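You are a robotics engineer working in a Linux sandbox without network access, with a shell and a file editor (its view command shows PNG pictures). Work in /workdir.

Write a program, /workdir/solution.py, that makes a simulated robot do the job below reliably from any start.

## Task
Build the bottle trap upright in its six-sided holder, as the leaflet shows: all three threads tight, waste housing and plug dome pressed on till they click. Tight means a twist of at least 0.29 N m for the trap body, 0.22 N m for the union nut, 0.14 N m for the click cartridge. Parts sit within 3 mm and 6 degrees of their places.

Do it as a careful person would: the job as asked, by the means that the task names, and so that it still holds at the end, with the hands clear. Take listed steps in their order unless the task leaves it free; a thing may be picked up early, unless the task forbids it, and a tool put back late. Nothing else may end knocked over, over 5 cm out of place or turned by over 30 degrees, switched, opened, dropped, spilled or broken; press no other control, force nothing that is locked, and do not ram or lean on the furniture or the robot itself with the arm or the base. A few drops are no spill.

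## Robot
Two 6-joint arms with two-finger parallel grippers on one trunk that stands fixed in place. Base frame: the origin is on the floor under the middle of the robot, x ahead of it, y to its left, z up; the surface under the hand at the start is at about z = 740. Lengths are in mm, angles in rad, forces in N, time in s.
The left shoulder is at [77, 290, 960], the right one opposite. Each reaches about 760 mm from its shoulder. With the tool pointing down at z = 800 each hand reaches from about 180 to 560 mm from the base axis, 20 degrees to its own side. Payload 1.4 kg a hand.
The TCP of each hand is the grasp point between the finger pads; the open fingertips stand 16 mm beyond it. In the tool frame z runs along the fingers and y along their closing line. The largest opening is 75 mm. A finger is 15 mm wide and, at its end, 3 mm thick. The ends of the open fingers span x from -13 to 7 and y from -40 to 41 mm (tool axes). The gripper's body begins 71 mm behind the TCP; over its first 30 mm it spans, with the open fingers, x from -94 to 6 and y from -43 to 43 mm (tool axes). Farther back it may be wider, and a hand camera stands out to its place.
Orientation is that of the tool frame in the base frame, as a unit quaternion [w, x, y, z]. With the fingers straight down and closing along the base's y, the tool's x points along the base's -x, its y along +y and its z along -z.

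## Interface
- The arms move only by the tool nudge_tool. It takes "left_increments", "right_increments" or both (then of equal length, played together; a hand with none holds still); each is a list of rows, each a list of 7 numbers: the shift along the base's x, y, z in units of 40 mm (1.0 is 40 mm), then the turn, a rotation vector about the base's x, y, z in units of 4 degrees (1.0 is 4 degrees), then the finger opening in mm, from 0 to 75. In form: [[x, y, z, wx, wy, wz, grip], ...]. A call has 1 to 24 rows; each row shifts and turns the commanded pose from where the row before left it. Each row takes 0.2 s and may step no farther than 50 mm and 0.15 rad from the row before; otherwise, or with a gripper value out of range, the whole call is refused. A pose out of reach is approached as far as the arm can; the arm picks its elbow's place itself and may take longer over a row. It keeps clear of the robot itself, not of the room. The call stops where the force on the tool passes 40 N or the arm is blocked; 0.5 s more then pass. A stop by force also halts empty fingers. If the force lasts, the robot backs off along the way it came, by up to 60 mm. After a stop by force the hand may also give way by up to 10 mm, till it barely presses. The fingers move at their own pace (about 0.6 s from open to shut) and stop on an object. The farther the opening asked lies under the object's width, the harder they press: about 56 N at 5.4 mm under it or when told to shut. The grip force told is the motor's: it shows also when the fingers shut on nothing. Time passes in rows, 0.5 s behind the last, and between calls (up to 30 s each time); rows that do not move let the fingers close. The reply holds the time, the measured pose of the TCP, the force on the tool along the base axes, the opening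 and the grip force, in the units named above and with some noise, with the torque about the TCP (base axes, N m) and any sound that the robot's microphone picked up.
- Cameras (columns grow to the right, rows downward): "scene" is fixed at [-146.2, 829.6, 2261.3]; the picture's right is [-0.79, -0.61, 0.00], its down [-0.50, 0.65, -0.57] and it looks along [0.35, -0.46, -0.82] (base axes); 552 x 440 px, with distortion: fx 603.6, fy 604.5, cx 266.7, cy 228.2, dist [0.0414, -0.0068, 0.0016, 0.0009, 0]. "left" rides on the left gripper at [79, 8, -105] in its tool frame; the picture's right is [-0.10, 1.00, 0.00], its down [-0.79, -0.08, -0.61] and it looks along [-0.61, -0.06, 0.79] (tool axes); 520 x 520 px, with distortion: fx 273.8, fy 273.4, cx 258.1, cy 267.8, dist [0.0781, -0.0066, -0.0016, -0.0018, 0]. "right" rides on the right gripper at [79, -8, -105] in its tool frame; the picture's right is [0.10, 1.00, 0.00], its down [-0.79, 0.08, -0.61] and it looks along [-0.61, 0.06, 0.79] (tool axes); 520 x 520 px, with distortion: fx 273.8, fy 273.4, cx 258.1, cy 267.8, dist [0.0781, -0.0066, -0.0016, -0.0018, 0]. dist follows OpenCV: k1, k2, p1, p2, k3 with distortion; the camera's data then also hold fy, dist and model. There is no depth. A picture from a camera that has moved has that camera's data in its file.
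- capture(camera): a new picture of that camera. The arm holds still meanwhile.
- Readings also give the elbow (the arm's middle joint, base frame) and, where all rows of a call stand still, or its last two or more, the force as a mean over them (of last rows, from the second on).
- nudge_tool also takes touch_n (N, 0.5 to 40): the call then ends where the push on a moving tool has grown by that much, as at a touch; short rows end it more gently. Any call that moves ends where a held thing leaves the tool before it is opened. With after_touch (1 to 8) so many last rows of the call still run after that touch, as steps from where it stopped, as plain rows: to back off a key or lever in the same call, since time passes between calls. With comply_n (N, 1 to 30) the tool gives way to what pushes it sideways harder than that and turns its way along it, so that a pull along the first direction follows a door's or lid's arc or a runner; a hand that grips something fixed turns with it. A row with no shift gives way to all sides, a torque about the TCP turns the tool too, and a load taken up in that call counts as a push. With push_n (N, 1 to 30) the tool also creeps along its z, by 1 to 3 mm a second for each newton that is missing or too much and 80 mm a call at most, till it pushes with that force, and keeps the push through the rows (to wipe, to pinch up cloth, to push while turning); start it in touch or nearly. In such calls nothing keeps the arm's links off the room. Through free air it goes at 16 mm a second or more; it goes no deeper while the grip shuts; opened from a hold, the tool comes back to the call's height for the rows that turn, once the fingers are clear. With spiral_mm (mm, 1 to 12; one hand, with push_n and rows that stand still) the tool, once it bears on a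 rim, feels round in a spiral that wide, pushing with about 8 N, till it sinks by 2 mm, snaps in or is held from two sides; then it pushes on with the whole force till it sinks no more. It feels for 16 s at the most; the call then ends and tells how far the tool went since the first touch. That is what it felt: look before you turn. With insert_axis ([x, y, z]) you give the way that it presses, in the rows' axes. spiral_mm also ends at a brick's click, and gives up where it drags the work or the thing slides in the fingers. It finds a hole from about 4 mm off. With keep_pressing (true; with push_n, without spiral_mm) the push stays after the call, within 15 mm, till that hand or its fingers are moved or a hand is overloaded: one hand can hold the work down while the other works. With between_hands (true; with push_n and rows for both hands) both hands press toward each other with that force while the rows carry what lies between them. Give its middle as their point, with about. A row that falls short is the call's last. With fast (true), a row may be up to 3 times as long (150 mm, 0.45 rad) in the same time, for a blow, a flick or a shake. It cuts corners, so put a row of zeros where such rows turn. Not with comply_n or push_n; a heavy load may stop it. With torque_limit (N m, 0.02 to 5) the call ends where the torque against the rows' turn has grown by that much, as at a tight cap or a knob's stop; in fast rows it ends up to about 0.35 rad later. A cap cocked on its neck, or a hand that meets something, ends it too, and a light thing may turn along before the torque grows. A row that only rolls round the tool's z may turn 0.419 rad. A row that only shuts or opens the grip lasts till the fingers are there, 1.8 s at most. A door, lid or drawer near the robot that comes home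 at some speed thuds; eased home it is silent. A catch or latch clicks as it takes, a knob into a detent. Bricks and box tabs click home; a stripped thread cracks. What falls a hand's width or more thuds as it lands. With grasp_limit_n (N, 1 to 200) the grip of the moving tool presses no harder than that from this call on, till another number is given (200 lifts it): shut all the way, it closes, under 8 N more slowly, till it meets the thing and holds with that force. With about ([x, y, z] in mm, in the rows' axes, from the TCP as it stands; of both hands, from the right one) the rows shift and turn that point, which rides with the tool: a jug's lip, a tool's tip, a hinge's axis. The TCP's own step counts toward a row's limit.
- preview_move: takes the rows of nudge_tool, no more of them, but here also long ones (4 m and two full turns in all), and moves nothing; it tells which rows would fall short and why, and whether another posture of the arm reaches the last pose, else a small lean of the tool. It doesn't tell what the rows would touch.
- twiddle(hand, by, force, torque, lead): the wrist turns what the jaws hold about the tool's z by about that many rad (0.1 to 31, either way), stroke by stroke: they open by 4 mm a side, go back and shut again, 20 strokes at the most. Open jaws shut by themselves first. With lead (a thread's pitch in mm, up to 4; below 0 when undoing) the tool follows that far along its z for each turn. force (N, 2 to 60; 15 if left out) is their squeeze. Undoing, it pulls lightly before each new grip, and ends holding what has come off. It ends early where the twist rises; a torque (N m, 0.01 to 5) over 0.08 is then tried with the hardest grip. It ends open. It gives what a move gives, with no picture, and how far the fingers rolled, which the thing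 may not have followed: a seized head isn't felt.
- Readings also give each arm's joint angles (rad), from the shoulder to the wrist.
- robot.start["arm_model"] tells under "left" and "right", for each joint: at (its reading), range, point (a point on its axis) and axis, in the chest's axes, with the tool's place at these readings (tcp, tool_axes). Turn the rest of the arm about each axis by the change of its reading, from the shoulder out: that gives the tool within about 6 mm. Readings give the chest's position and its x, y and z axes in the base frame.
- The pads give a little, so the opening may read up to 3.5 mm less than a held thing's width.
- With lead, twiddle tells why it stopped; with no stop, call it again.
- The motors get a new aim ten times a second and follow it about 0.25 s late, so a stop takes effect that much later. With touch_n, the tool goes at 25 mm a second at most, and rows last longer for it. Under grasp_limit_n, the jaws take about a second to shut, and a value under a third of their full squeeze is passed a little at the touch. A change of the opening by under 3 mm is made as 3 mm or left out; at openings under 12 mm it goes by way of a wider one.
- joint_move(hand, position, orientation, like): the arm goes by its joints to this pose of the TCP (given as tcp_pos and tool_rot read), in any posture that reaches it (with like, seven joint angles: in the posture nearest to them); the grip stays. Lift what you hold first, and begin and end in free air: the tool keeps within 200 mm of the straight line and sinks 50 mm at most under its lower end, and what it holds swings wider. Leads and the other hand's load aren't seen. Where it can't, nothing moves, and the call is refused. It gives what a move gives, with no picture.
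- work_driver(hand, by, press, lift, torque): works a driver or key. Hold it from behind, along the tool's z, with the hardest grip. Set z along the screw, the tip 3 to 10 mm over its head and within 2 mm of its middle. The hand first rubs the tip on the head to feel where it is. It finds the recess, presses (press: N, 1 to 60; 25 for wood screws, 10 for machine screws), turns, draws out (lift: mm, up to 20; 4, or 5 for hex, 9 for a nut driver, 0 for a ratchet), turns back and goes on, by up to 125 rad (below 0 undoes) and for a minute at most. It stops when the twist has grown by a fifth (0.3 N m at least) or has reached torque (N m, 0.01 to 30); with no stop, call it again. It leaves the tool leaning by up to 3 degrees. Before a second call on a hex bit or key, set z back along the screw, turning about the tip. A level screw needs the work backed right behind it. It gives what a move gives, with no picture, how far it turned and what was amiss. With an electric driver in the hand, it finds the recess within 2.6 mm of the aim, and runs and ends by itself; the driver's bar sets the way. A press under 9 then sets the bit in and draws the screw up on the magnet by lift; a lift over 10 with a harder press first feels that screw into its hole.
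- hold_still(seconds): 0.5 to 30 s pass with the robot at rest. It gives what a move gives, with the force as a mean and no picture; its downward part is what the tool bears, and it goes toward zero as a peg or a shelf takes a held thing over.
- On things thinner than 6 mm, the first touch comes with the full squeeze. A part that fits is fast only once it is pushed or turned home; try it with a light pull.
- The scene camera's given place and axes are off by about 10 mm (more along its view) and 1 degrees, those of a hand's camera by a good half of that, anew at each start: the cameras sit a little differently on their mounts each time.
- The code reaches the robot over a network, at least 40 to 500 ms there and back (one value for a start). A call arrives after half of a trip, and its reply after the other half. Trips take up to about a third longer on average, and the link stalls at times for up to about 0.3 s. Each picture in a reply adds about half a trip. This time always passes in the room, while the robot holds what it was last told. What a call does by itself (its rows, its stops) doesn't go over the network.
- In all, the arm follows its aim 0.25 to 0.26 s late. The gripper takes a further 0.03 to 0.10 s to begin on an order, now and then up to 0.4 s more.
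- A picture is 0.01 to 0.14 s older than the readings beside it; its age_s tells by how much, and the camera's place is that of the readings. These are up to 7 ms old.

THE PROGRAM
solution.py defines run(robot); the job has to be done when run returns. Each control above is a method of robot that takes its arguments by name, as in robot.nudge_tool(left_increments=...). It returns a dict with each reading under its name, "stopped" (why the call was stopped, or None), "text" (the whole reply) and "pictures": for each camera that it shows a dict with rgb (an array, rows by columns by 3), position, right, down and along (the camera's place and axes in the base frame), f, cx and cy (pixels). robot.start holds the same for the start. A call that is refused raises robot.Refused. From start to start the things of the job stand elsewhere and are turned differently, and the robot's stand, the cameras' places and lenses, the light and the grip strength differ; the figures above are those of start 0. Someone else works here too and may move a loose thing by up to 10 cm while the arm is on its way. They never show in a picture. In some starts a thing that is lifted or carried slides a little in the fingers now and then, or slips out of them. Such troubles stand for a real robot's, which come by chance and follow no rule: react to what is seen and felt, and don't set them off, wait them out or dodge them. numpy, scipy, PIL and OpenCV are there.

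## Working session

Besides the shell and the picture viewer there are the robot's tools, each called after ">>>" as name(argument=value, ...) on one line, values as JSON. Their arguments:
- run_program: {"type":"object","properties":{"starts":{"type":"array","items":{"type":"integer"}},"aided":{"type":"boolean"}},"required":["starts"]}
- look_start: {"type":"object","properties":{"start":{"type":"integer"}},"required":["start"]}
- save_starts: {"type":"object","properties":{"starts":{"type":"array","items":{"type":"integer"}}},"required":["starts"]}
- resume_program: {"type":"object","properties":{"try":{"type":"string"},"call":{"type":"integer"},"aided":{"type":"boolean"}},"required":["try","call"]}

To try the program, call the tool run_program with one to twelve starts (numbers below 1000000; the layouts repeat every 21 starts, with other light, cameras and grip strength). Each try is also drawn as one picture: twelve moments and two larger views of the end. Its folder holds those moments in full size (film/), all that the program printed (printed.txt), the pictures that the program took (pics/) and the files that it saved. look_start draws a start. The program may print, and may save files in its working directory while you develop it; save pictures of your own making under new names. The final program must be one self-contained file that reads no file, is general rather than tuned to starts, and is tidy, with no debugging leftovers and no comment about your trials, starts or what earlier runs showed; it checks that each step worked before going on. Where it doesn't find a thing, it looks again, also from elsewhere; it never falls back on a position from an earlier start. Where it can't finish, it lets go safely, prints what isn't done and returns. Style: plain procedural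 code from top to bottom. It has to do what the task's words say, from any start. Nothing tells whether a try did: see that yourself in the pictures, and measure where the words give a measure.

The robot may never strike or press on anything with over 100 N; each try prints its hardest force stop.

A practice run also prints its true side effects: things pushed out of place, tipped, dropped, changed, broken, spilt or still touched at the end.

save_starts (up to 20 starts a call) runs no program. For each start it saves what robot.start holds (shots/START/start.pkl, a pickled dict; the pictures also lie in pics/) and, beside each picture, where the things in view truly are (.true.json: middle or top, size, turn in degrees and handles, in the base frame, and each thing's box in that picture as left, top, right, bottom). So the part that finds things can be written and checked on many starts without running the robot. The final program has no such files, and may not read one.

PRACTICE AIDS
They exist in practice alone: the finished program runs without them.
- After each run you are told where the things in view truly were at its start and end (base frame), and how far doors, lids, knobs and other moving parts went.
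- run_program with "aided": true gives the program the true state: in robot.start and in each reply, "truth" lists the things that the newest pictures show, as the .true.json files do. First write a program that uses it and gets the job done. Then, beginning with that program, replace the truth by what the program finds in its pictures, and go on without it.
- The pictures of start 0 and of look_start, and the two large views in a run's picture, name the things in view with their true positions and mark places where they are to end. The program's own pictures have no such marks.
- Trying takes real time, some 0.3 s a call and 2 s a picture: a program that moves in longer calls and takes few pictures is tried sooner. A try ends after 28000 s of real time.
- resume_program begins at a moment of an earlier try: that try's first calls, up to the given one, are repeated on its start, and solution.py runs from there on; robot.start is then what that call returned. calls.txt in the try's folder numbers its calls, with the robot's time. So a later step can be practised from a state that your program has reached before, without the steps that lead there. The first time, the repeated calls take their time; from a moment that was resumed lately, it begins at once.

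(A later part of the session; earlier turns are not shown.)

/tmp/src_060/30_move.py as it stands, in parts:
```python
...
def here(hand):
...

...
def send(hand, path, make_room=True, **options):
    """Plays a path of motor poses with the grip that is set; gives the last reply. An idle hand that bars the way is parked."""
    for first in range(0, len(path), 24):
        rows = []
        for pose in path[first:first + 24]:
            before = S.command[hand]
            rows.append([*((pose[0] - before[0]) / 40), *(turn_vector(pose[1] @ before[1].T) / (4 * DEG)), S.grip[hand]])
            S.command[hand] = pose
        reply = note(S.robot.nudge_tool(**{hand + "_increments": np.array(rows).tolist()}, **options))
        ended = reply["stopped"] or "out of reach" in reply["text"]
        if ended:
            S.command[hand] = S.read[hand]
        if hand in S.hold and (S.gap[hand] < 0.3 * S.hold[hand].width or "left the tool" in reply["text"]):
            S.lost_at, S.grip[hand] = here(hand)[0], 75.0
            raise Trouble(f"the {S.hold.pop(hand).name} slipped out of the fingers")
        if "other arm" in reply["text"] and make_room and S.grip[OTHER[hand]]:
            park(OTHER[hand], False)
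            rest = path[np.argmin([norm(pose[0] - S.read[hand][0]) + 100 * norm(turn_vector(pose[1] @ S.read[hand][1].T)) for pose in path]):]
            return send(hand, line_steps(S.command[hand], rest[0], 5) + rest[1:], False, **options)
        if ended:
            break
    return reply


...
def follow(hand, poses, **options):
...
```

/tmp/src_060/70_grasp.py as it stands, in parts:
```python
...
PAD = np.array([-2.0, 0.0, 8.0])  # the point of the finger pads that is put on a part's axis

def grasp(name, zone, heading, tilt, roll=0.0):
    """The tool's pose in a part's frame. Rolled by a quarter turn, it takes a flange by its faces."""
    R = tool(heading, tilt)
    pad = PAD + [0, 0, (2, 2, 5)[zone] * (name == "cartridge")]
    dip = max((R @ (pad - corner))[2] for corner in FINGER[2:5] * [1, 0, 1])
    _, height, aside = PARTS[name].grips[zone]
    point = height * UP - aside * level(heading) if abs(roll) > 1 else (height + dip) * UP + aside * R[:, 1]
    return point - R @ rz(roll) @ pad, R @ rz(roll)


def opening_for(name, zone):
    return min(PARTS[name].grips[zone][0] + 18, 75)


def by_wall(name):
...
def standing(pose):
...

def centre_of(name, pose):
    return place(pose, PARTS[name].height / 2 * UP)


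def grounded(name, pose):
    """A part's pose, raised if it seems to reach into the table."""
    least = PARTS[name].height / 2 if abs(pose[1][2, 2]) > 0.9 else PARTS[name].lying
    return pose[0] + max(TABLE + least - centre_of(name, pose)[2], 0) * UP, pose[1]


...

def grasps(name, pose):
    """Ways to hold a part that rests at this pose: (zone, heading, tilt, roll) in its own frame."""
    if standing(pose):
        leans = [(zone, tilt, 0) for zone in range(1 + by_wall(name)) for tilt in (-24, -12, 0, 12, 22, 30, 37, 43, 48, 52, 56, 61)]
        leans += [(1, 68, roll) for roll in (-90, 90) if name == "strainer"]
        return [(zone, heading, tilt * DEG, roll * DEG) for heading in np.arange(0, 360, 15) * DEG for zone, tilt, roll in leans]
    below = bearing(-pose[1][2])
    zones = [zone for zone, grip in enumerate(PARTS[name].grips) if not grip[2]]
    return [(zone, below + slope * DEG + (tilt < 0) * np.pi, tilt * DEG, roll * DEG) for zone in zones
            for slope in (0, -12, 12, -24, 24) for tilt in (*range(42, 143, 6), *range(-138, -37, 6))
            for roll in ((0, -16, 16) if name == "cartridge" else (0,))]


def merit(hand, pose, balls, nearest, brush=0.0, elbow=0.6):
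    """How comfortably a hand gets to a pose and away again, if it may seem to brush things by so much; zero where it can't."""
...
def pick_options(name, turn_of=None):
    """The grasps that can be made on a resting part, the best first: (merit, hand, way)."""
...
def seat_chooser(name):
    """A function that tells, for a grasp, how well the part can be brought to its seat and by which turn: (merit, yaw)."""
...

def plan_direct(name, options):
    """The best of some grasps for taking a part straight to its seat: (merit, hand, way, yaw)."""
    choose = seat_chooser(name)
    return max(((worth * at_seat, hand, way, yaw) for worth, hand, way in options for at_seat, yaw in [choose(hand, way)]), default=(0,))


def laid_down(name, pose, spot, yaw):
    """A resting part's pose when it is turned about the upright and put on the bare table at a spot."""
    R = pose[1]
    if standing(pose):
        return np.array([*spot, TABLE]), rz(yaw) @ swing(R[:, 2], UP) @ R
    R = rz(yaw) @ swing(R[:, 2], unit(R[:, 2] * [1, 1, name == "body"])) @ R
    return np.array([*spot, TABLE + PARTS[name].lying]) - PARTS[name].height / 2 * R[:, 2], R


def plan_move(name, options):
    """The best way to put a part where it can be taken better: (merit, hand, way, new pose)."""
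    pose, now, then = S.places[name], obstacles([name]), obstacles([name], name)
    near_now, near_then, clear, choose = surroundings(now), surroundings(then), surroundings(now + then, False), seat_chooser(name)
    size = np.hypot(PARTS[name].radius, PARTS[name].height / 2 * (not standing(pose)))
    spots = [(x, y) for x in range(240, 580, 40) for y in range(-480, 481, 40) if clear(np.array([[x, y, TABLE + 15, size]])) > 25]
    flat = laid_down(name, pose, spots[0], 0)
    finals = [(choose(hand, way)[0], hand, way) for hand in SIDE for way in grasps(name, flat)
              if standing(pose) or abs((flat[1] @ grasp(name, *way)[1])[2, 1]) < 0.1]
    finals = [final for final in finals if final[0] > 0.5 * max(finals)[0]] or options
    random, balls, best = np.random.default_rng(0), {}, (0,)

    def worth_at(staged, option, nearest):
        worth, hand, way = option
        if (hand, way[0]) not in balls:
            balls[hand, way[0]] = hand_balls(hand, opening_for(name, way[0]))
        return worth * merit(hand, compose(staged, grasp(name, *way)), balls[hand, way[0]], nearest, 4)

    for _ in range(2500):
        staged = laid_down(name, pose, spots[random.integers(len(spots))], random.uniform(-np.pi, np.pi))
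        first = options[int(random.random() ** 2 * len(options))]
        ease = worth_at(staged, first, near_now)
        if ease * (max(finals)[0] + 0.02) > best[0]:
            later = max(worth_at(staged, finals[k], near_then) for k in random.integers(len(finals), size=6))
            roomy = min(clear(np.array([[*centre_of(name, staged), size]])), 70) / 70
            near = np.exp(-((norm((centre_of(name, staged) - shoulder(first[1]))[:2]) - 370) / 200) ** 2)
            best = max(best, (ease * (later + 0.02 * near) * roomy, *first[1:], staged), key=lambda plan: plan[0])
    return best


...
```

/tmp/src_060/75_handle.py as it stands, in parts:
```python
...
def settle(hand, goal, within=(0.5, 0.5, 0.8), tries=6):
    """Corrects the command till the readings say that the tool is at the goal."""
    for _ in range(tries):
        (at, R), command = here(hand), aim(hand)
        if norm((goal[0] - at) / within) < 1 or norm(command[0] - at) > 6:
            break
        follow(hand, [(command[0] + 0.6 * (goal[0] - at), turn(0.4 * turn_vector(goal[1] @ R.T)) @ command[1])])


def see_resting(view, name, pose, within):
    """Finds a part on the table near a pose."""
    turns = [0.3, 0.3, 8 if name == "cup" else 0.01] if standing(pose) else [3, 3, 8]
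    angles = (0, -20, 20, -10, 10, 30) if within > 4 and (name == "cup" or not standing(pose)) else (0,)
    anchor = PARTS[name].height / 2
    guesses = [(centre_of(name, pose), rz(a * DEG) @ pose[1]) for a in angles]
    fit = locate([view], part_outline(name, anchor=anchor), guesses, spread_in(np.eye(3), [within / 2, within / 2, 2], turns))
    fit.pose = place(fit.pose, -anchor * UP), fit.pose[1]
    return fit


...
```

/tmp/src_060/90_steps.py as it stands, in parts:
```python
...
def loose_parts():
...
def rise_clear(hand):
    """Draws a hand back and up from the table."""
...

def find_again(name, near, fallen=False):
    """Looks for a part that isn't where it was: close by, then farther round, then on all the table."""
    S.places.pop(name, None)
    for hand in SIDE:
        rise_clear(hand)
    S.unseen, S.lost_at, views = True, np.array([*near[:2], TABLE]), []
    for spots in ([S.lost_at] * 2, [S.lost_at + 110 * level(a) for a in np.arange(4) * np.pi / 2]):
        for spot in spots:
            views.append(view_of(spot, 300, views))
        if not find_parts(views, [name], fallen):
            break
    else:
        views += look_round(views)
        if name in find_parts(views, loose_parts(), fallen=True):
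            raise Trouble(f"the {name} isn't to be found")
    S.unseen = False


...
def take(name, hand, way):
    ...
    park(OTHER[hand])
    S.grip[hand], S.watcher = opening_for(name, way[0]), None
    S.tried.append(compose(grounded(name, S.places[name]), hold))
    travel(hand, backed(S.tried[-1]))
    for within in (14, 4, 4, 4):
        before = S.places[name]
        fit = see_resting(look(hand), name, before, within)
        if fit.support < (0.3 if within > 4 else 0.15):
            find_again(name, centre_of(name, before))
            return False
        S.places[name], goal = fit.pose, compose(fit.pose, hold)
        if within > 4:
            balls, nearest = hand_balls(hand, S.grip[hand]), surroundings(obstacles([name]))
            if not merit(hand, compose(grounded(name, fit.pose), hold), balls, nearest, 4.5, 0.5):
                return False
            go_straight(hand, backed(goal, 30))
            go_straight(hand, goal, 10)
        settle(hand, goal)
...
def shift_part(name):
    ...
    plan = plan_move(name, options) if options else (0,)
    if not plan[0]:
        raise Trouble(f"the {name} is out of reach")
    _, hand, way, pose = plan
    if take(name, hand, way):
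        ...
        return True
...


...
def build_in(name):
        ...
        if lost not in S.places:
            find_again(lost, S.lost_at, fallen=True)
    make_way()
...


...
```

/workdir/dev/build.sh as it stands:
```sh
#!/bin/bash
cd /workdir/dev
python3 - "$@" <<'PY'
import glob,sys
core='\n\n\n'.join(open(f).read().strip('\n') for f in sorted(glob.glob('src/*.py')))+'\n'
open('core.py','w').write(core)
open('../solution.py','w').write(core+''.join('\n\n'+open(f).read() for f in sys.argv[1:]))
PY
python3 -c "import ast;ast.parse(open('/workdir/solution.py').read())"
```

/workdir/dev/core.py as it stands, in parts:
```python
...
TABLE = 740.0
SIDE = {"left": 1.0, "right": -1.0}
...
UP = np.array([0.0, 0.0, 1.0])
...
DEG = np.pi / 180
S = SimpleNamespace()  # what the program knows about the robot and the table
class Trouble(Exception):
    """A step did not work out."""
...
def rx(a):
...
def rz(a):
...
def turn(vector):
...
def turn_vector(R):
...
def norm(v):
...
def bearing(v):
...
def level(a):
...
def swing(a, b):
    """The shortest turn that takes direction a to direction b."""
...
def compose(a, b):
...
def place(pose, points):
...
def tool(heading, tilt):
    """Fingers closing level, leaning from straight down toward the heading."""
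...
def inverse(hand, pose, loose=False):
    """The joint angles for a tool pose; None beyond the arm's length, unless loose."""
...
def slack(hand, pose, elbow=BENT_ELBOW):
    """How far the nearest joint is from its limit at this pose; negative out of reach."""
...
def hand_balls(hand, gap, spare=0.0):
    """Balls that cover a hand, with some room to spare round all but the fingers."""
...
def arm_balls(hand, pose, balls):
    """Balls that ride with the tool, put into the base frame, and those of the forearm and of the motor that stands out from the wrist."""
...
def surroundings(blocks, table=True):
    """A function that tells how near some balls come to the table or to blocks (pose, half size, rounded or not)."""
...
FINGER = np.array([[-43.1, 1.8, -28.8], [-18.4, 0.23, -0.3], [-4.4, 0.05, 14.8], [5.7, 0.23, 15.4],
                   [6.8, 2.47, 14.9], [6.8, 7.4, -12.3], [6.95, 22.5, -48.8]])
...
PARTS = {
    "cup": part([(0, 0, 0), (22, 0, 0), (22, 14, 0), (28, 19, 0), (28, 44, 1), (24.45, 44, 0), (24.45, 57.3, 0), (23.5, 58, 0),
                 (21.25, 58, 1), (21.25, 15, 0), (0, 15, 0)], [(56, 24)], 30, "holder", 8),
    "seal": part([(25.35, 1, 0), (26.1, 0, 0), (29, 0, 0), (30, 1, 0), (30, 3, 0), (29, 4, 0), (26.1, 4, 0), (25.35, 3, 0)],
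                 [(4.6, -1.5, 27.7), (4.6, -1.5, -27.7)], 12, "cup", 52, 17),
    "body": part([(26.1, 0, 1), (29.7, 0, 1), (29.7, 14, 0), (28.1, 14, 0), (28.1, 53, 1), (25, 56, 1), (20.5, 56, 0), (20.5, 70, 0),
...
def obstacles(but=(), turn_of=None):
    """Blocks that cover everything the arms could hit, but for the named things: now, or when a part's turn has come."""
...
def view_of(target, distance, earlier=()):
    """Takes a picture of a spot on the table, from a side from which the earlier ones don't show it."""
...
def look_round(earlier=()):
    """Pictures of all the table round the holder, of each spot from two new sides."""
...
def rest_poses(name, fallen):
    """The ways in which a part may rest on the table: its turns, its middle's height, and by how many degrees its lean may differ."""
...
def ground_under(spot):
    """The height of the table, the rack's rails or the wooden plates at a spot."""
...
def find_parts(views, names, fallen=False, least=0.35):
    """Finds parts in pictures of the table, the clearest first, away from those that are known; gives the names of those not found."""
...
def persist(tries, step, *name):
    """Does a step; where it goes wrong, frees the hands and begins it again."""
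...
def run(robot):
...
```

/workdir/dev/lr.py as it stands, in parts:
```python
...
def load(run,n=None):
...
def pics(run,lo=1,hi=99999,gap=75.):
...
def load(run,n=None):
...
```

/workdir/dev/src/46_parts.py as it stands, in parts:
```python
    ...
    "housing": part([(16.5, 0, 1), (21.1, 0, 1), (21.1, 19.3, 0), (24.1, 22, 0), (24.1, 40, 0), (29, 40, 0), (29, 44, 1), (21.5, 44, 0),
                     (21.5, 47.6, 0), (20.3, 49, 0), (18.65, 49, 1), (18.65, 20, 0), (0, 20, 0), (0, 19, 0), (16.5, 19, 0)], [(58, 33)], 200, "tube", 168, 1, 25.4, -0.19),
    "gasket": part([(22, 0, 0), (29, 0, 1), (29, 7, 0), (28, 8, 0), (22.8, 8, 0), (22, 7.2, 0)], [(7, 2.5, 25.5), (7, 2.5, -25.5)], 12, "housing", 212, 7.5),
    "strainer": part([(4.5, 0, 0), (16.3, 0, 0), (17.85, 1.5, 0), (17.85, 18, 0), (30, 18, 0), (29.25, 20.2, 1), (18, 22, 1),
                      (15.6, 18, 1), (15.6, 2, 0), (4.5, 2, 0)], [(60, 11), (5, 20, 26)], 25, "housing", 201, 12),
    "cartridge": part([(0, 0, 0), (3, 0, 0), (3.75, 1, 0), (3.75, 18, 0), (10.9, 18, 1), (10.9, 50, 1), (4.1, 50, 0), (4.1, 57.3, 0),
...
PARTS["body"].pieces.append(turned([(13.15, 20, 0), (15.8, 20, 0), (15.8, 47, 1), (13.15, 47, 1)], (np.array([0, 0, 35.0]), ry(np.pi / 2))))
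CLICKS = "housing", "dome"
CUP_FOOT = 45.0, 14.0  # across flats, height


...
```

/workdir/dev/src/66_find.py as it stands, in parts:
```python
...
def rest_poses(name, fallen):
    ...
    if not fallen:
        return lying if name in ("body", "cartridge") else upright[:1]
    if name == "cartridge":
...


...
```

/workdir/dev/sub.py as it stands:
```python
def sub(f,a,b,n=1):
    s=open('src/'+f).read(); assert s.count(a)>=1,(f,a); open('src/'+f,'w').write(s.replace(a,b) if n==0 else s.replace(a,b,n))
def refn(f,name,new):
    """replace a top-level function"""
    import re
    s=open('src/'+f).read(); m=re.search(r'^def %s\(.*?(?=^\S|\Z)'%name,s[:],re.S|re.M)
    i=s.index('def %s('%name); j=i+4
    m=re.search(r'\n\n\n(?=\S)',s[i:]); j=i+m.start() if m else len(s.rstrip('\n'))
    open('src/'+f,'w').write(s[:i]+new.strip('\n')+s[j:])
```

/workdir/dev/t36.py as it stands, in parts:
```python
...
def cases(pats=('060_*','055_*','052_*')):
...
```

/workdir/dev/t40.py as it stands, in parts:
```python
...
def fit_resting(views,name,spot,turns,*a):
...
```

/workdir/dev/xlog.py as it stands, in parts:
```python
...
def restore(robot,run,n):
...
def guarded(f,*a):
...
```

View /workdir/dev/a.png

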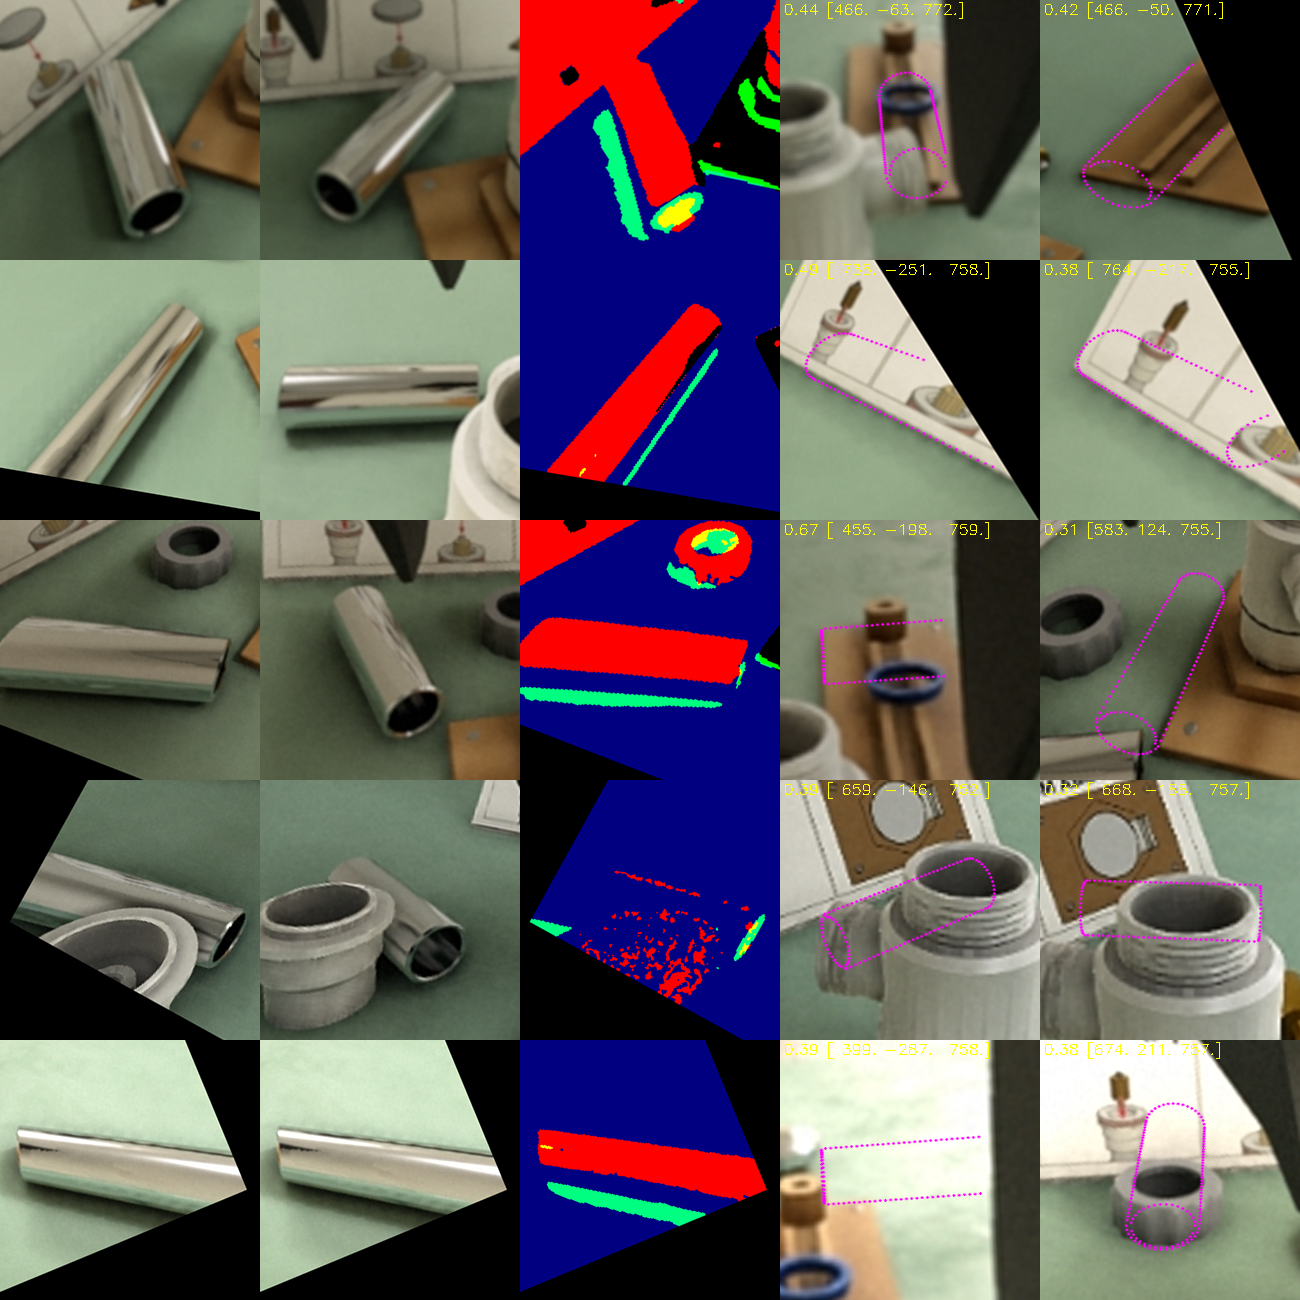

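```bash
cd /workdir/dev; export OMP_NUM_THREADS=1; cat > e.tmp.py <<'E'
exec(open('sub.py').read())
refn('90_steps.py','find_again','''
def find_closely(name, views, least):
    """Finds a fallen part in some pictures, and adds nearer ones of where it seems to be till it stays there; tells whether it does."""
    spots = []
    while len(spots) < 4 and not find_parts(views, [name], True, least if spots else 0.33):
        spot = centre_of(name, S.places[name])
        if any(norm(spot - earlier) < 30 for earlier in spots):
            return True
        del S.places[name]
        spots.append(spot)
        for _ in range(2):
            views.append(view_of(spot, 240, views))
    return False


def find_again(name, foot):
    """Looks for a part that isn't where it was: close by, then farther round, then on all the table."""
    S.places.pop(name, None)
    for hand in SIDE:
        rise_clear(hand)
    S.unseen, S.lost_at, views = True, np.array([*foot[:2], TABLE]), []
    for spots in ([S.lost_at] * 2, [S.lost_at + 110 * level(a) for a in np.arange(4) * np.pi / 2]):
        for spot in spots:
            views.append(view_of(spot, 300, views))
        if find_closely(name, views, 0.45):
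            break
    else:
        views += look_round(views)
        if not find_closely(name, views, 0.35) and name in find_parts(views, loose_parts(), True):
            raise Trouble(f"the {name} isn't to be found")
    S.unseen, pose = False, S.places[name]
    if name == "tube" and (foot - centre_of(name, pose))[:2] @ pose[1][:2, 2] > 0 and not standing(pose):
        S.places[name] = compose(pose, (PARTS[name].height * UP, rx(np.pi)))  # its ends look alike, but it topples away from its foot
''')
sub('90_steps.py','find_again(name, centre_of(name, before))','find_again(name, before[0])')
sub('90_steps.py','find_again(lost, S.lost_at, fallen=True)','find_again(lost, S.lost_at)')
sub('30_move.py','S.lost_at, S.grip[hand] = here(hand)[0], 75.0','S.lost_at, S.grip[hand] = place(here(hand), S.hold[hand].pose[0]), 75.0')
# grasps
refn('70_grasp.py','grasp','''
def grasp(name, zone, heading, tilt, roll=0.0):
    """The tool's pose in a part's frame. Rolled by a quarter turn, it takes a flange by its faces."""
    R, (_, height, aside) = tool(heading, tilt), PARTS[name].grips[zone]
    pad = PAD + [0, 0, (2, 2, 5)[zone] * (name == "cartridge")]
    tips = (FINGER[2:5] * [1, 0, 1] - pad) @ R[2]
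    if abs(roll) > 1:
        point = height * UP - aside * level(heading)
    elif R[2, 2] > 0 and name != "cartridge":
        point = (min(height + 14, PARTS[name].height - 1.5) - tips.max()) * UP
    else:
        point = (height - tips.min()) * UP + aside * R[:, 1]
    return point - R @ rz(roll) @ pad, R @ rz(roll)
''')
sub('70_grasp.py','''def centre_of(name, pose):''','''def upside_down(pose):
    return pose[1][2, 2] < -0.8


def centre_of(name, pose):''')
refn('70_grasp.py','grounded','''
def headroom(name, pose):
    """How much higher than from the rack's rails a flat ring is taken at this pose, so that the fingertips stay off the ground."""
    tips = PARTS[name].grips[0][1]
    return (PARTS[name].height / 4 - tips) * UP * (tips < 0 and standing(pose) and ground_under(pose[0]) < TABLE + 10)


def grounded(name, pose):
    """The pose at which a resting part is taken, raised if it seems to reach into the table."""
    least = PARTS[name].height / 2 if abs(pose[1][2, 2]) > 0.9 else PARTS[name].lying
    return pose[0] + max(TABLE + least - centre_of(name, pose)[2], 0) * UP + headroom(name, pose), pose[1]
''')
sub('70_grasp.py','''    if standing(pose):
        leans = [(zone, tilt, 0) for zone in range(1 + by_wall(name)) for tilt in (-24, -12, 0, 12, 22, 30, 37, 43, 48, 52, 56, 61)]
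        leans += [(1, 68, roll) for roll in (-90, 90) if name == "strainer"]
''','''    if standing(pose) or upside_down(pose):
        zones = range(1 + (by_wall(name) or name == "body"))
        leans = [(zone, tilt - 180 * upside_down(pose), 0) for zone in zones for tilt in (-24, -12, 0, 12, 22, 30, 37, 43, 48, 52, 56, 61)]
        leans += [(1, 68, roll) for roll in (-90, 90) if name == "strainer" and standing(pose)]
''')
refn('70_grasp.py','plan_direct','''
def plan_direct(name, options):
    """The best of some grasps for taking a part straight to its seat: (merit, hand, way, yaw). The cup has to stand to show its turn."""
    if name == "cup" and not standing(S.places[name]):
        return (0,)
    choose = seat_chooser(name)
    return max(((worth * at_seat, hand, way, yaw) for worth, hand, way in options for at_seat, yaw in [choose(hand, way)]), default=(0,))
''')
refn('70_grasp.py','laid_down','''
def laid_down(name, way, spot, yaw):
    """A resting part's pose when it is put on the bare table: on its side if it was upside down, and upright if it is the cup."""
    pose, part = S.places[name], PARTS[name]
    R = swing(np.sin(way[2]) * level(way[1]), -UP) if upside_down(pose) else pose[1]
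    if standing(pose) or name == "cup" and not upside_down(pose):
        return np.array([*spot, TABLE]), rz(yaw) @ swing(R[:, 2], UP) @ R
    R = rz(yaw) @ swing(R[:, 2], level(bearing(R[:, 2])) - part.slope * UP) @ R
    return np.array([*spot, TABLE + part.lying]) - part.height / 2 * R[:, 2], R
''')
sub('70_grasp.py','''    flat = laid_down(name, pose, spots[0], 0)
    finals = [(choose(hand, way)[0], hand, way) for hand in SIDE for way in grasps(name, flat)
              if standing(pose) or abs((flat[1] @ grasp(name, *way)[1])[2, 1]) < 0.1]
    finals = [final for final in finals if final[0] > 0.5 * max(finals)[0]] or options
''','''    flat = laid_down(name, options[0][2], spots[0], 0)
    finals = [(choose(hand, way)[0], hand, way) for hand in SIDE for way in grasps(name, flat)
              if not upside_down(pose) and abs((flat[1] @ grasp(name, *way)[1])[2, 1]) < 0.1]
    finals = [final for final in finals if final[0] > 0.5 * max(finals)[0]] or options
''')
sub('70_grasp.py','merit(hand, compose(staged, grasp(name, *way)),','merit(hand, compose(grounded(name, staged), grasp(name, *way)),')
sub('70_grasp.py','''        staged = laid_down(name, pose, spots[random.integers(len(spots))], random.uniform(-np.pi, np.pi))
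        first = options[int(random.random() ** 2 * len(options))]
''','''        first = options[int(random.random() ** 2 * len(options))]
        staged = laid_down(name, first[2], spots[random.integers(len(spots))], random.uniform(-np.pi, np.pi))
''')
sub('90_steps.py','S.places[name], goal = fit.pose, compose(fit.pose, hold)','S.places[name], goal = fit.pose, compose((fit.pose[0] + headroom(name, fit.pose), fit.pose[1]), hold)')
sub('75_handle.py','''        follow(hand, [(command[0] + 0.6 * (goal[0] - at), turn(0.4 * turn_vector(goal[1] @ R.T)) @ command[1])])''','''        if follow(hand, [(command[0] + 0.6 * (goal[0] - at), turn(0.4 * turn_vector(goal[1] @ R.T)) @ command[1])])["stopped"]:
            break''')
sub('75_handle.py','''    turns = [0.3, 0.3, 8 if name == "cup" else 0.01] if standing(pose) else [3, 3, 8]
    angles = (0, -20, 20, -10, 10, 30) if within > 4 and (name == "cup" or not standing(pose)) else (0,)
''','''    plumb = abs(pose[1][2, 2]) > 0.995
    turns = [0.3, 0.3, 8 if name in ("cup", "body") else 0.01] if plumb else [3, 3, 8]
    angles = (0, -20, 20, -10, 10, 30) if within > 4 and (name in ("cup", "body") or not plumb) else (0,)
''')
sub('90_steps.py','''    if not plan[0]:
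        raise Trouble(f"the {name} is out of reach")''','''    if not plan[0]:
        S.lost_at = S.places.pop(name)[0]
        raise Trouble(f"the {name} is out of reach")''')
E
python3 e.tmp.py; ./build.sh; cat t10.py; python3 t10.py 0 3 5 7 12 13 > mk2.txt 2>&1; diff mk1.txt mk2.txt | cut -c1-170 | head -50
```

```text
exec(open('lr.py').read())
import sys
np.set_printoptions(suppress=True,linewidth=200)
def setup(i):
    S.fixed,S.places,S.errors=pickle.load(open(f'lay{i}.pkl','rb'))
    defaults(); S.unseen=False; S.built=[]; S.watcher=None; S.hold={}; S.leaflet_doubt=np.zeros(3); S.gap={h:75 for h in SIDE}; S.grip=dict(S.gap)
def wtxt(p): return '%s%d/%d/%d'%(p[1][0],p[2][0],round(p[2][2]/DEG),round(p[2][3]/DEG))
if __name__=='__main__':
  for i in map(int,sys.argv[1:]):
    setup(i); out=[]; t0=time.time()
    for name in PARTS:
        for other in list(PARTS)[len(S.built)+1:]:
            if in_the_way(other):
                o=pick_options(other); p=plan_move(other,o); out.append('EARLY(%s) %s %.2f %s'%(name,other,o[0][0],wtxt(p))); S.places[other]=p[3]
        txt=''; c=centre_of(name,S.places[name])
        for k in range(3):
            o=pick_options(name); d=plan_direct(name,o); w=d[0]
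            if w>(0.3,0.1,0)[k]: break
            if not o: txt+=' NONE'; break
            p=plan_move(name,o); txt+=' (%.2f|%.2f)mv'%(w,o[0][0])
            if len(p)<2: txt+='FAIL'; break
            S.places[name]=p[3]; txt+=wtxt(p)
        if txt or w<0.4 or name in('housing','dome') and d[2][2]>44*DEG: out.append('%s[r%d]%s %.2f %s'%(name,min(norm((c-shoulder(h))[:2]) for h in SIDE),txt,w,wtxt(d) if w else ''))
        S.places[name]=seat_pose(name); S.built.append(name)
    print(i,'; '.join(out),'%.0fs'%(time.time()-t0),flush=True)
1,6c1,6
< 0 cartridge[r685] (0.00|0.07)mvr2/-42/16 0.53 l0/84/0 17s
< 3 EARLY(cup) cartridge 0.27 r2/-96/0; body[r645] (0.14|0.29)mvr0/78/0 0.54 r0/48/0; housing[r707] (0.00|0.74)mvr0/61/0 1.00 r0/30/0 22s
< 5 EARLY(cup) strainer 1.00 r0/37/0; body[r299] 0.38 r0/60/0; cartridge[r293] 0.34 r0/66/0 19s
< 7 body[r406] 0.36 l0/90/0; cartridge[r461] (0.00|0.96)mvr0/-78/0 0.50 r0/60/0; dome[r545] (0.00|1.00)mvr0/22/0 0.91 l0/37/0 13s
< 12 EARLY(cup) cartridge 0.99 r0/-90/0 25s
< 13 body[r622] (0.00|0.63)mvr0/-54/0 0.51 r0/48/0 11s
---
> 0 cartridge[r685] (0.00|0.07)mvr2/-42/16 0.58 l0/78/0 16s
> 3 EARLY(cup) cartridge 0.27 r2/-90/16; body[r645] (0.14|0.29)mvr0/84/0 0.62 r0/48/0; housing[r707] (0.00|0.74)mvr0/61/0 1.00 r0/30/0 21s
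> 5 EARLY(cup) strainer 1.00 r0/22/0; body[r299] 0.38 r0/60/0; cartridge[r293] 0.34 r0/66/0 18s
> 7 body[r406] 0.36 l0/90/0; cartridge[r461] (0.00|0.96)mvr0/-78/0 0.48 r0/60/0; dome[r545] (0.00|1.00)mvr0/22/0 0.91 l0/37/0 13s
> 12 EARLY(cup) cartridge 0.99 r1/-90/0 25s
> 13 body[r622] (0.00|0.63)mvr0/-54/0 0.50 r0/48/0 11s
```

```bash
cd /workdir/dev; export OMP_NUM_THREADS=1; python3 - <<'E'
exec(open('sub.py').read())
sub('70_grasp.py','elif R[2, 2] > 0 and','elif R[2, 2] > 0.05 and')
E
./build.sh; cat > t41.py <<'E'
import sys; A=sys.argv[1:]; sys.argv=sys.argv[:1]
exec(open('t36.py').read().split("if __name__")[0])
def wtxt(p): return '%s%d/%d/%d'%(p[1][0],p[2][0],round(p[2][2]/DEG),round(p[2][3]/DEG))
for i,c in enumerate(cases(('060_*','055_*'))):
    tag='%s:%d'%(c.run[-2:],c.k); name=c.name
    if not (tag in A or c.name in A or A[0] in '01' and i%2==int(A[0])): continue
    load(c.run,c.k); S.places.pop(name,None); V=pics(c.run,c.k+1,c.ends[min(1,len(c.ends)-1)]); t=time.time(); mid=np.r_[c.t[:2],760]
    S.places[name]=max((fit_resting(V,name,mid,*r) for r in rest_poses(name,True)),key=lambda f:f.score).pose
    txt='tilt %d/%d'%(c.t[3],np.arccos(S.places[name][1][2,2].clip(-1,1))/DEG)
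    for k in range(4):
        o=pick_options(name); d=plan_direct(name,o); w=d[0]
        if w>(0.3,0.1,0,0)[k]: txt+=' direct %.2f %s'%(w,wtxt(d)); break
        if not o: txt+=' NONE'; break
        p=plan_move(name,o); txt+=' (%.2f|%.2f)mv'%(w,o[0][0])
        if len(p)<2: txt+='FAIL'; break
        S.places[name]=p[3]; txt+=wtxt(p)+'>%d'%(np.arccos(p[3][1][2,2].clip(-1,1))/DEG)
    print(tag,name,txt,'%.0fs'%(time.time()-t),flush=True)
E
(python3 t41.py 0 > o1.txt 2>&1 &  python3 t41.py 1 > o2.txt 2>&1; wait); cat o1.txt o2.txt | sort -k2,2 -s | cut -c1-150
```

```text
85:243 body tilt 92/93 direct 0.53 r0/78/0 3s
93:482 body tilt 92/92 direct 0.55 l0/48/0 3s
86:287 body tilt 92/93 direct 0.44 r0/84/0 3s
88:270 body tilt 0/0 direct 1.00 l0/30/0 4s
91:241 body tilt 92/92 NONE 3s
93:458 body tilt 92/92 direct 0.71 l0/48/0 2s
93:504 body tilt 92/93 direct 0.43 l0/72/0 3s
95:258 body tilt 92/92 direct 0.49 l0/48/0 3s
85:1193 cartridge tilt 90/89 direct 0.60 r0/60/0 3s
91:1003 cartridge tilt 90/89 (0.00|0.07)mvr2/138/0>90 direct 0.64 r0/60/0 6s
84:108 cup tilt 22/21 direct 0.82 r0/30/0 4s
87:135 cup tilt 0/0 direct 1.00 r0/30/0 3s
89:155 cup tilt 179/179 (0.00|1.00)mvr0/-132/0>90 (0.00|0.73)mvr0/48/0>0 direct 1.00 r0/30/0 6s
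94:101 cup tilt 90/89 (0.00|1.00)mvl0/-42/0>0 direct 0.97 l0/30/0 4s
85:103 cup tilt 0/0 direct 0.99 l0/30/0 3s
87:157 cup tilt 82/82 (0.00|0.64)mvr0/60/0>0 direct 1.00 r0/30/0 4s
88:101 cup tilt 0/0 direct 0.99 l0/30/0 3s
90:98 cup tilt 72/86 (0.00|0.90)mvr0/-48/0>0 direct 0.99 r0/30/0 5s
93:136 cup tilt 90/88 (0.00|1.00)mvl0/-42/0>0 direct 0.99 l0/30/0 3s
95:99 cup tilt 0/0 direct 0.97 l0/30/0 1s
91:1283 dome tilt 0/0 direct 0.83 l0/43/0 2s
53:910 dome tilt 0/0 direct 0.94 l0/37/0 2s
85:1466 dome tilt 0/0 direct 0.89 r0/43/0 2s
73:960 dome tilt 0/0 direct 0.75 l0/43/0 2s
85:979 gasket tilt 169/11 direct 0.62 r0/37/0 2s
91:831 gasket tilt 0/0 direct 0.61 r1/48/0 2s
95:746 housing tilt 180/179 NONE 2s
85:835 housing tilt 180/179 (0.00|0.82)mvl0/-128/0>79 direct 0.65 l0/42/0 3s
86:855 housing tilt 0/0 direct 1.00 l0/30/0 2s
86:705 nut tilt 0/0 direct 1.00 l0/30/0 2s
91:614 nut tilt 0/0 direct 0.94 l0/37/0 2s
93:785 nut tilt 0/0 direct 1.00 l0/30/0 3s
95:599 nut tilt 0/0 direct 0.86 l0/43/0 2s
86:156 seal tilt 9/9 direct 0.85 l1/22/0 2s
88:184 seal tilt 165/15 direct 0.72 r0/43/0 2s
90:279 seal tilt 14/14 direct 0.85 r0/22/0 2s
91:161 seal tilt 15/15 direct 0.76 l1/22/0 2s
93:269 seal tilt 0/0 direct 0.58 l1/22/0 2s
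95:194 seal tilt 17/16 direct 0.89 l1/22/0 2s
92:174 seal tilt 180/0 direct 0.60 r1/22/0 1s
85:1091 strainer tilt 0/0 direct 0.89 r0/43/0 2s
47:779 strainer tilt 180/179 (0.00|0.77)mvl0/-137/0>90 direct 0.21 l0/90/0 4s
86:433 tube tilt 90/89 (0.00|0.96)mvl0/138/0>90 direct 0.63 l0/54/0 5s
87:442 tube tilt 90/91 (0.16|0.98)mvr0/132/0>90 direct 0.48 l0/72/0 5s
88:392 tube tilt 90/89 (0.00|0.97)mvl1/-54/0>90 direct 0.49 l0/54/0 5s
92:467 tube tilt 90/90 (0.00|0.03)mvl1/-114/0>90 direct 0.51 l0/54/0 7s
95:383 tube tilt 90/90 direct 0.38 l0/84/0 1s
85:363 tube tilt 0/0 direct 0.94 l0/37/0 1s
90:547 tube tilt 90/90 (0.27|0.58)mvl0/120/0>90 direct 0.61 l0/54/0 7s
85:438 washer tilt 0/0 direct 0.76 r0/37/0 1s
91:476 washer tilt 0/0 direct 0.75 r0/37/0 1s
93:685 washer tilt 0/0 direct 0.68 r0/43/0 1s
86:549 washer tilt 180/0 direct 0.70 r0/48/0 1s
88:509 washer tilt 180/179 (0.00|0.52)mvr0/-128/0>90 direct 0.56 r0/60/0 4s
```

```bash
cd /workdir/dev; export OMP_NUM_THREADS=1; python3 - <<'E'
exec(open('sub.py').read())
sub('46_parts.py','[(58, 33)], 200, "tube"','[(58, 33), (42, 2)], 200, "tube"')
sub('46_parts.py','[(60, 11), (5, 20, 26)], 25','[(60, 11), (36, 1), (5, 20, 26)], 25')
refn('70_grasp.py','grasps','''
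def grasps(name, pose):
    """Ways to hold a part that rests at this pose: (zone, heading, tilt, roll) in its own frame."""
    zones = [zone for zone, grip in enumerate(PARTS[name].grips) if not grip[2]]
    if standing(pose) or upside_down(pose):
        zones, flip = (range(1 + by_wall(name)), 0) if standing(pose) else (zones, 180)
        leans = [(zone, tilt - flip, 0) for zone in zones for tilt in (-24, -12, 0, 12, 22, 30, 37, 43, 48, 52, 56, 61)]
        leans += [(2, 68, roll) for roll in (-90, 90) if name == "strainer" and standing(pose)]
        return [(zone, heading, tilt * DEG, roll * DEG) for heading in np.arange(0, 360, 15) * DEG for zone, tilt, roll in leans]
    below = bearing(-pose[1][2])
    return [(zone, below + slope * DEG + (tilt < 0) * np.pi, tilt * DEG, roll * DEG) for zone in zones
            for slope in (0, -12, 12, -24, 24) for tilt in (*range(42, 143, 6), *range(-138, -37, 6))
            for roll in ((0, -16, 16) if name == "cartridge" else (0,))]
''')
E
./build.sh; python3 t41.py 95:746 85:835 47:779; W=170 ./lg.sh 060_start91 241 290 'reg |see ' | head -20; python3 t36.py 91:241 92:467
```

```text
85:835 housing tilt 180/179 (0.00|1.00)mvl1/-119/0>79 direct 0.67 l0/42/0 4s
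95:746 housing tilt 180/179 NONE 1s
47:779 strainer tilt 180/179 (0.00|1.00)mvr1/-132/0>90 direct 0.57 r0/48/0 5s
 241 DROPPED body 5 22 [602. 134. 853.]
 241 TROUBLE the body was dropped
 241 ===== build_in body t398 cpu99
 241 FIND AGAIN body [602. 134. 853.] T[body [607.0, 60.0] yaw -50.0 tilt 101 z [724.0, 827.0]]
 246 found 2 missing [] body 0.62[613. 30. 768.]
 246 found again [587. 5. 770.] [0.72 0.69 -0.04] T[body [620.0, 22.0] yaw -48.0 tilt 92 z [725.0, 808.0]]
 246 direct body 5 0.00
 246 ===== shift_part body t404 cpu126
 246 move body 0.53 [310. 85. 770.]
 246 take body right 1 [86. 138. 0.] q2 1.14
 249 resting body 14 0.54/233 [3.3 -3.3 -2.3] [0.6 0.1 -0.8] T[body [620.0, 22.0] yaw -48.0 tilt 92 z [725.0, 808.0]]
 254 resting body 4 0.54/165 [-2. 2.4 -0.8] [-0.8 -0.1 -0.2] T[body [619.0, 23.0] yaw -47.0 tilt 92 z [725.0, 806.0]]
 259 resting body 4 0.52/167 [0.1 0.6 0.7] [0. -0.2 0.7] T[body [619.0, 23.0] yaw -47.0 tilt 92 z [725.0, 806.0]]
 267 held body 0.48/170 [0. 0. 0.4] [-0. 0. -0.] gap 58.7 T[body [603.0, 7.0] yaw -47.0 tilt 93 z [767.0, 849.0]]
 267 taken True gap 58.7
 281 lowered 10.6 of 14.0 at [313.6 91.8 772.7] lag [-1.3 -1.2 -3.9] F [-1.2, 0.0, 4.2] T [-0.07, 0.02, -0.05] gap 58.7
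 285 resting body 20 0.59/226 [3.2 5.5 -0.3] [0.7 -0.3 1.1] T[body [328.0, 121.0] yaw -15.0 tilt 92 z [725.0, 806.0]]
 285 direct body 121 0.50
 285 take body left 0 [75. 54. 0.] q2 2.14
 289 resting body 14 0.84/222 [-3. -2.8 1.4] [-1.1 0.1 0.6] T[body [328.0, 121.0] yaw -15.0 tilt 92 z [725.0, 806.0]]
060_start91 body [602. 134. 853.] [620.  22. -48.  92. 725. 808.] [244, 246]
060_start92 tube [ 574.  -40. 1083.] [661.  45. 133.  90. 738. 774.] [469, 471]
```

View /workdir/dev/a.png

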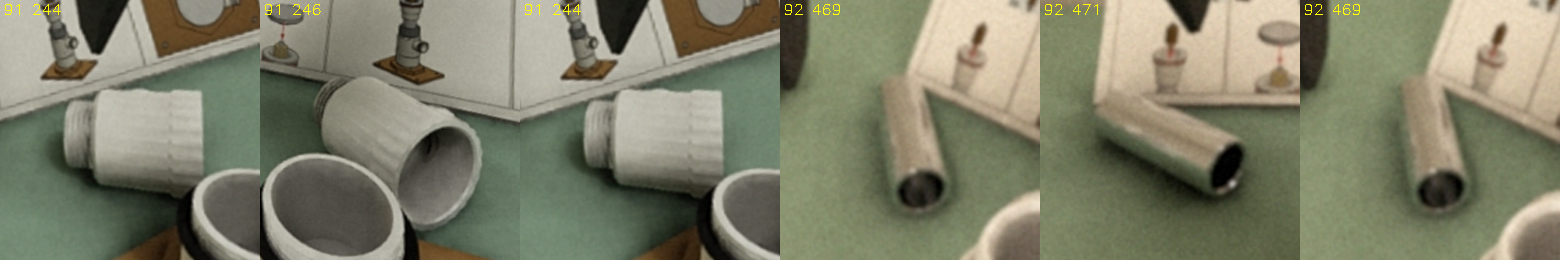

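```bash
cd /workdir/dev; export OMP_NUM_THREADS=1; python3 - <<'E'
exec(open('sub.py').read())
sub('70_grasp.py','elif R[2, 2] > 0.05 and name != "cartridge":','elif R[2, 2] > 0.05 and name not in LYING:')
sub('46_parts.py','CLICKS = "housing", "dome"\n','CLICKS = "housing", "dome"\nLYING = "body", "cartridge"  # these are laid out on their sides\n')
sub('66_find.py','lying if name in ("body", "cartridge") else','lying if name in LYING else')
E
./build.sh; python3 t41.py 91:241; cat > t42.py <<'E'
exec(open('lr.py').read())
load('060_start95',746); name='housing'; pose=np.array([783,329,789.]),rx(np.pi); S.places[name]=pose
print(S.fixed['leaflet'][0],bearing(S.fixed['leaflet'][1][:,0])/DEG)
nearest=surroundings(obstacles([name]))
for zone in (0,1):
  for tilt in (48,56,61,68,75):
    w=(zone,0,(tilt-180)*DEG,0); at=compose(pose,grasp(name,zone,np.pi,(tilt-180)*DEG))
    print(zone,tilt,at[0],at[1][:,2],slack('left',at,0.6),inverse('left',at,True)[2],nearest(arm_balls('left',at,hand_balls('left',60))))
E
python3 t42.py
```

```text
91:241 body tilt 92/92 (0.00|0.83)mvr1/138/0>92 direct 0.57 l0/48/0 6s
[721.12  77.2  739.14] 10.150930585061309
0 48 [775.72 329.   757.02] [ 0.74  0.   -0.67] -1.0 0.2402 -13.073510462832473
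0 56 [775.25 329.   755.97] [ 0.83  0.   -0.56] -1.0 0.2402 -14.5848759670329
0 61 [775.03 329.   755.17] [ 0.87  0.   -0.48] -1.0 0.5670535049185716 -22.382495326488993
0 68 [774.83 329.   753.89] [ 0.93  0.   -0.37] 0.2159167543918551 0.8159167543918551 -41.047804396049514
0 75 [774.75 329.   752.42] [ 0.97  0.   -0.26] 0.33069167573155034 0.9306916757315503 -59.3248006975208
1 48 [775.72 329.   788.02] [ 0.74  0.   -0.67] -1.0 0.2402 -16.879912686135192
1 56 [775.25 329.   786.97] [ 0.83  0.   -0.56] -1.0 0.2402 -20.10858593485569
1 61 [775.03 329.   786.17] [ 0.87  0.   -0.48] 0.013623972801309114 0.6136239728013091 -21.454382311901647
1 68 [774.83 329.   784.89] [ 0.93  0.   -0.37] 0.26517441252548124 0.8651744125254812 -22.820871714825504
1 75 [774.75 329.   783.42] [ 0.97  0.   -0.26] 0.3922849891053579 0.9922849891053579 -28.3248006975208
```

```bash
cd /workdir/dev; cat > r1.py <<'E'
CASES=[('060_start84',108),('060_start87',442),('060_start88',509),('060_start89',155),('060_start90',547),('060_start92',467),('060_start93',785),('060_start94',101),('060_start86',549),('060_start86',156),('060_start93',269),('055_start47',779),('060_start85',835)]
def main(robot):
    def miss(c):
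        r=pickle.load(open('/workdir/runs/%s/state_%d.pkl'%c,'rb'))[0]['reply']
        return sum(norm(np.subtract(r[h+'_tcp_pos'],robot.start[h+'_tcp_pos'])) for h in SIDE)
    more=restore(robot,*min(CASES,key=miss))
    persist(4,build_in,loose_parts()[0])
def run(robot): guarded(main,robot)
E
./build.sh xlog.py r1.py; python3 undef.py | grep -v "unused local"
```

```text
unused globals {'run'}
```

>>> resume_program(try="060_start89", call=155, aided=true)

```text
start 89: the program ran to its end; ended at 437 s after 124 calls; force stops 0; side effects: none; picture: runs/062_start89/film.png
truly, at the start (base frame, mm): trap cup middle [475.0, -46.0, 769.0], turned -173.0 degrees; cup seal middle [465.0, -467.0, 756.0], turned -90.0 degrees; dip tube middle [613.0, 56.0, 790.0], turned 111.0 degrees; cone washer middle [461.0, -548.0, 758.0], turned -91.0 degrees; basin gasket middle [496.0, -399.0, 744.0], turned -138.0 degrees; waste strainer middle [606.0, -340.0, 751.0], turned -37.0 degrees; trap body middle [349.0, -246.0, 766.0], turned -126.0 degrees; union nut middle [368.0, -114.0, 752.0], turned -121.0 degrees; waste housing middle [614.0, -137.0, 764.0], turned -87.0 degrees; click cartridge middle [352.0, -328.0, 751.0], turned 168.0 degrees; plug dome middle [600.0, -479.0, 751.0], turned 100.0 degrees
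truly, at the end (base frame, mm): trap cup middle [521.0, -300.0, 777.0], turned 90.0 degrees; cup seal middle [465.0, -467.0, 756.0], turned -90.0 degrees; dip tube middle [613.0, 56.0, 790.0], turned 111.0 degrees; cone washer middle [461.0, -548.0, 758.0], turned -91.0 degrees; basin gasket middle [496.0, -399.0, 744.0], turned -138.0 degrees; waste strainer middle [283.0, -2.0, 751.0], turned 93.0 degrees; trap body middle [346.0, -247.0, 766.0], turned -126.0 degrees; union nut middle [368.0, -114.0, 752.0], turned -121.0 degrees; waste housing middle [614.0, -137.0, 764.0], turned -87.0 degrees; click cartridge middle [352.0, -328.0, 751.0], turned 168.0 degrees; plug dome middle [600.0, -479.0, 751.0], turned 100.0 degrees; leaflet middle [809.0, -279.0, 873.0], turned -104.0 degrees
```

>>> resume_program(try="060_start84", call=108, aided=true)

```text
start 84: the program ran to its end; ended at 295 s after 56 calls; force stops 0; side effects: none; picture: runs/063_start84/film.png
truly, at the start (base frame, mm): trap cup middle [625.0, -140.0, 769.0], turned -100.0 degrees; cup seal middle [465.0, -167.0, 756.0], turned -90.0 degrees; dip tube middle [521.0, 242.0, 790.0], turned -168.0 degrees; cone washer middle [465.0, -246.0, 758.0], turned -94.0 degrees; basin gasket middle [527.0, -456.0, 744.0], turned 50.0 degrees; waste strainer middle [648.0, -352.0, 751.0], turned -124.0 degrees; trap body middle [323.0, 280.0, 766.0], turned -175.0 degrees; union nut middle [422.0, -81.0, 752.0], turned -147.0 degrees; waste housing middle [505.0, 324.0, 764.0], turned 59.0 degrees; click cartridge middle [747.0, -283.0, 751.0], turned 42.0 degrees; plug dome middle [298.0, -276.0, 751.0], turned -166.0 degrees
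truly, at the end (base frame, mm): trap cup middle [521.0, 0.0, 777.0], turned -90.0 degrees; cup seal middle [465.0, -167.0, 756.0], turned -90.0 degrees; dip tube middle [521.0, 242.0, 790.0], turned -168.0 degrees; cone washer middle [465.0, -246.0, 758.0], turned -94.0 degrees; basin gasket middle [527.0, -456.0, 744.0], turned 50.0 degrees; waste strainer middle [648.0, -352.0, 751.0], turned -124.0 degrees; trap body middle [323.0, 280.0, 766.0], turned -175.0 degrees; union nut middle [422.0, -81.0, 752.0], turned -147.0 degrees; waste housing middle [505.0, 324.0, 764.0], turned 59.0 degrees; click cartridge middle [747.0, -283.0, 751.0], turned 42.0 degrees; plug dome middle [298.0, -276.0, 751.0], turned -166.0 degrees; leaflet middle [809.0, 60.0, 873.0], turned -91.0 degrees
```

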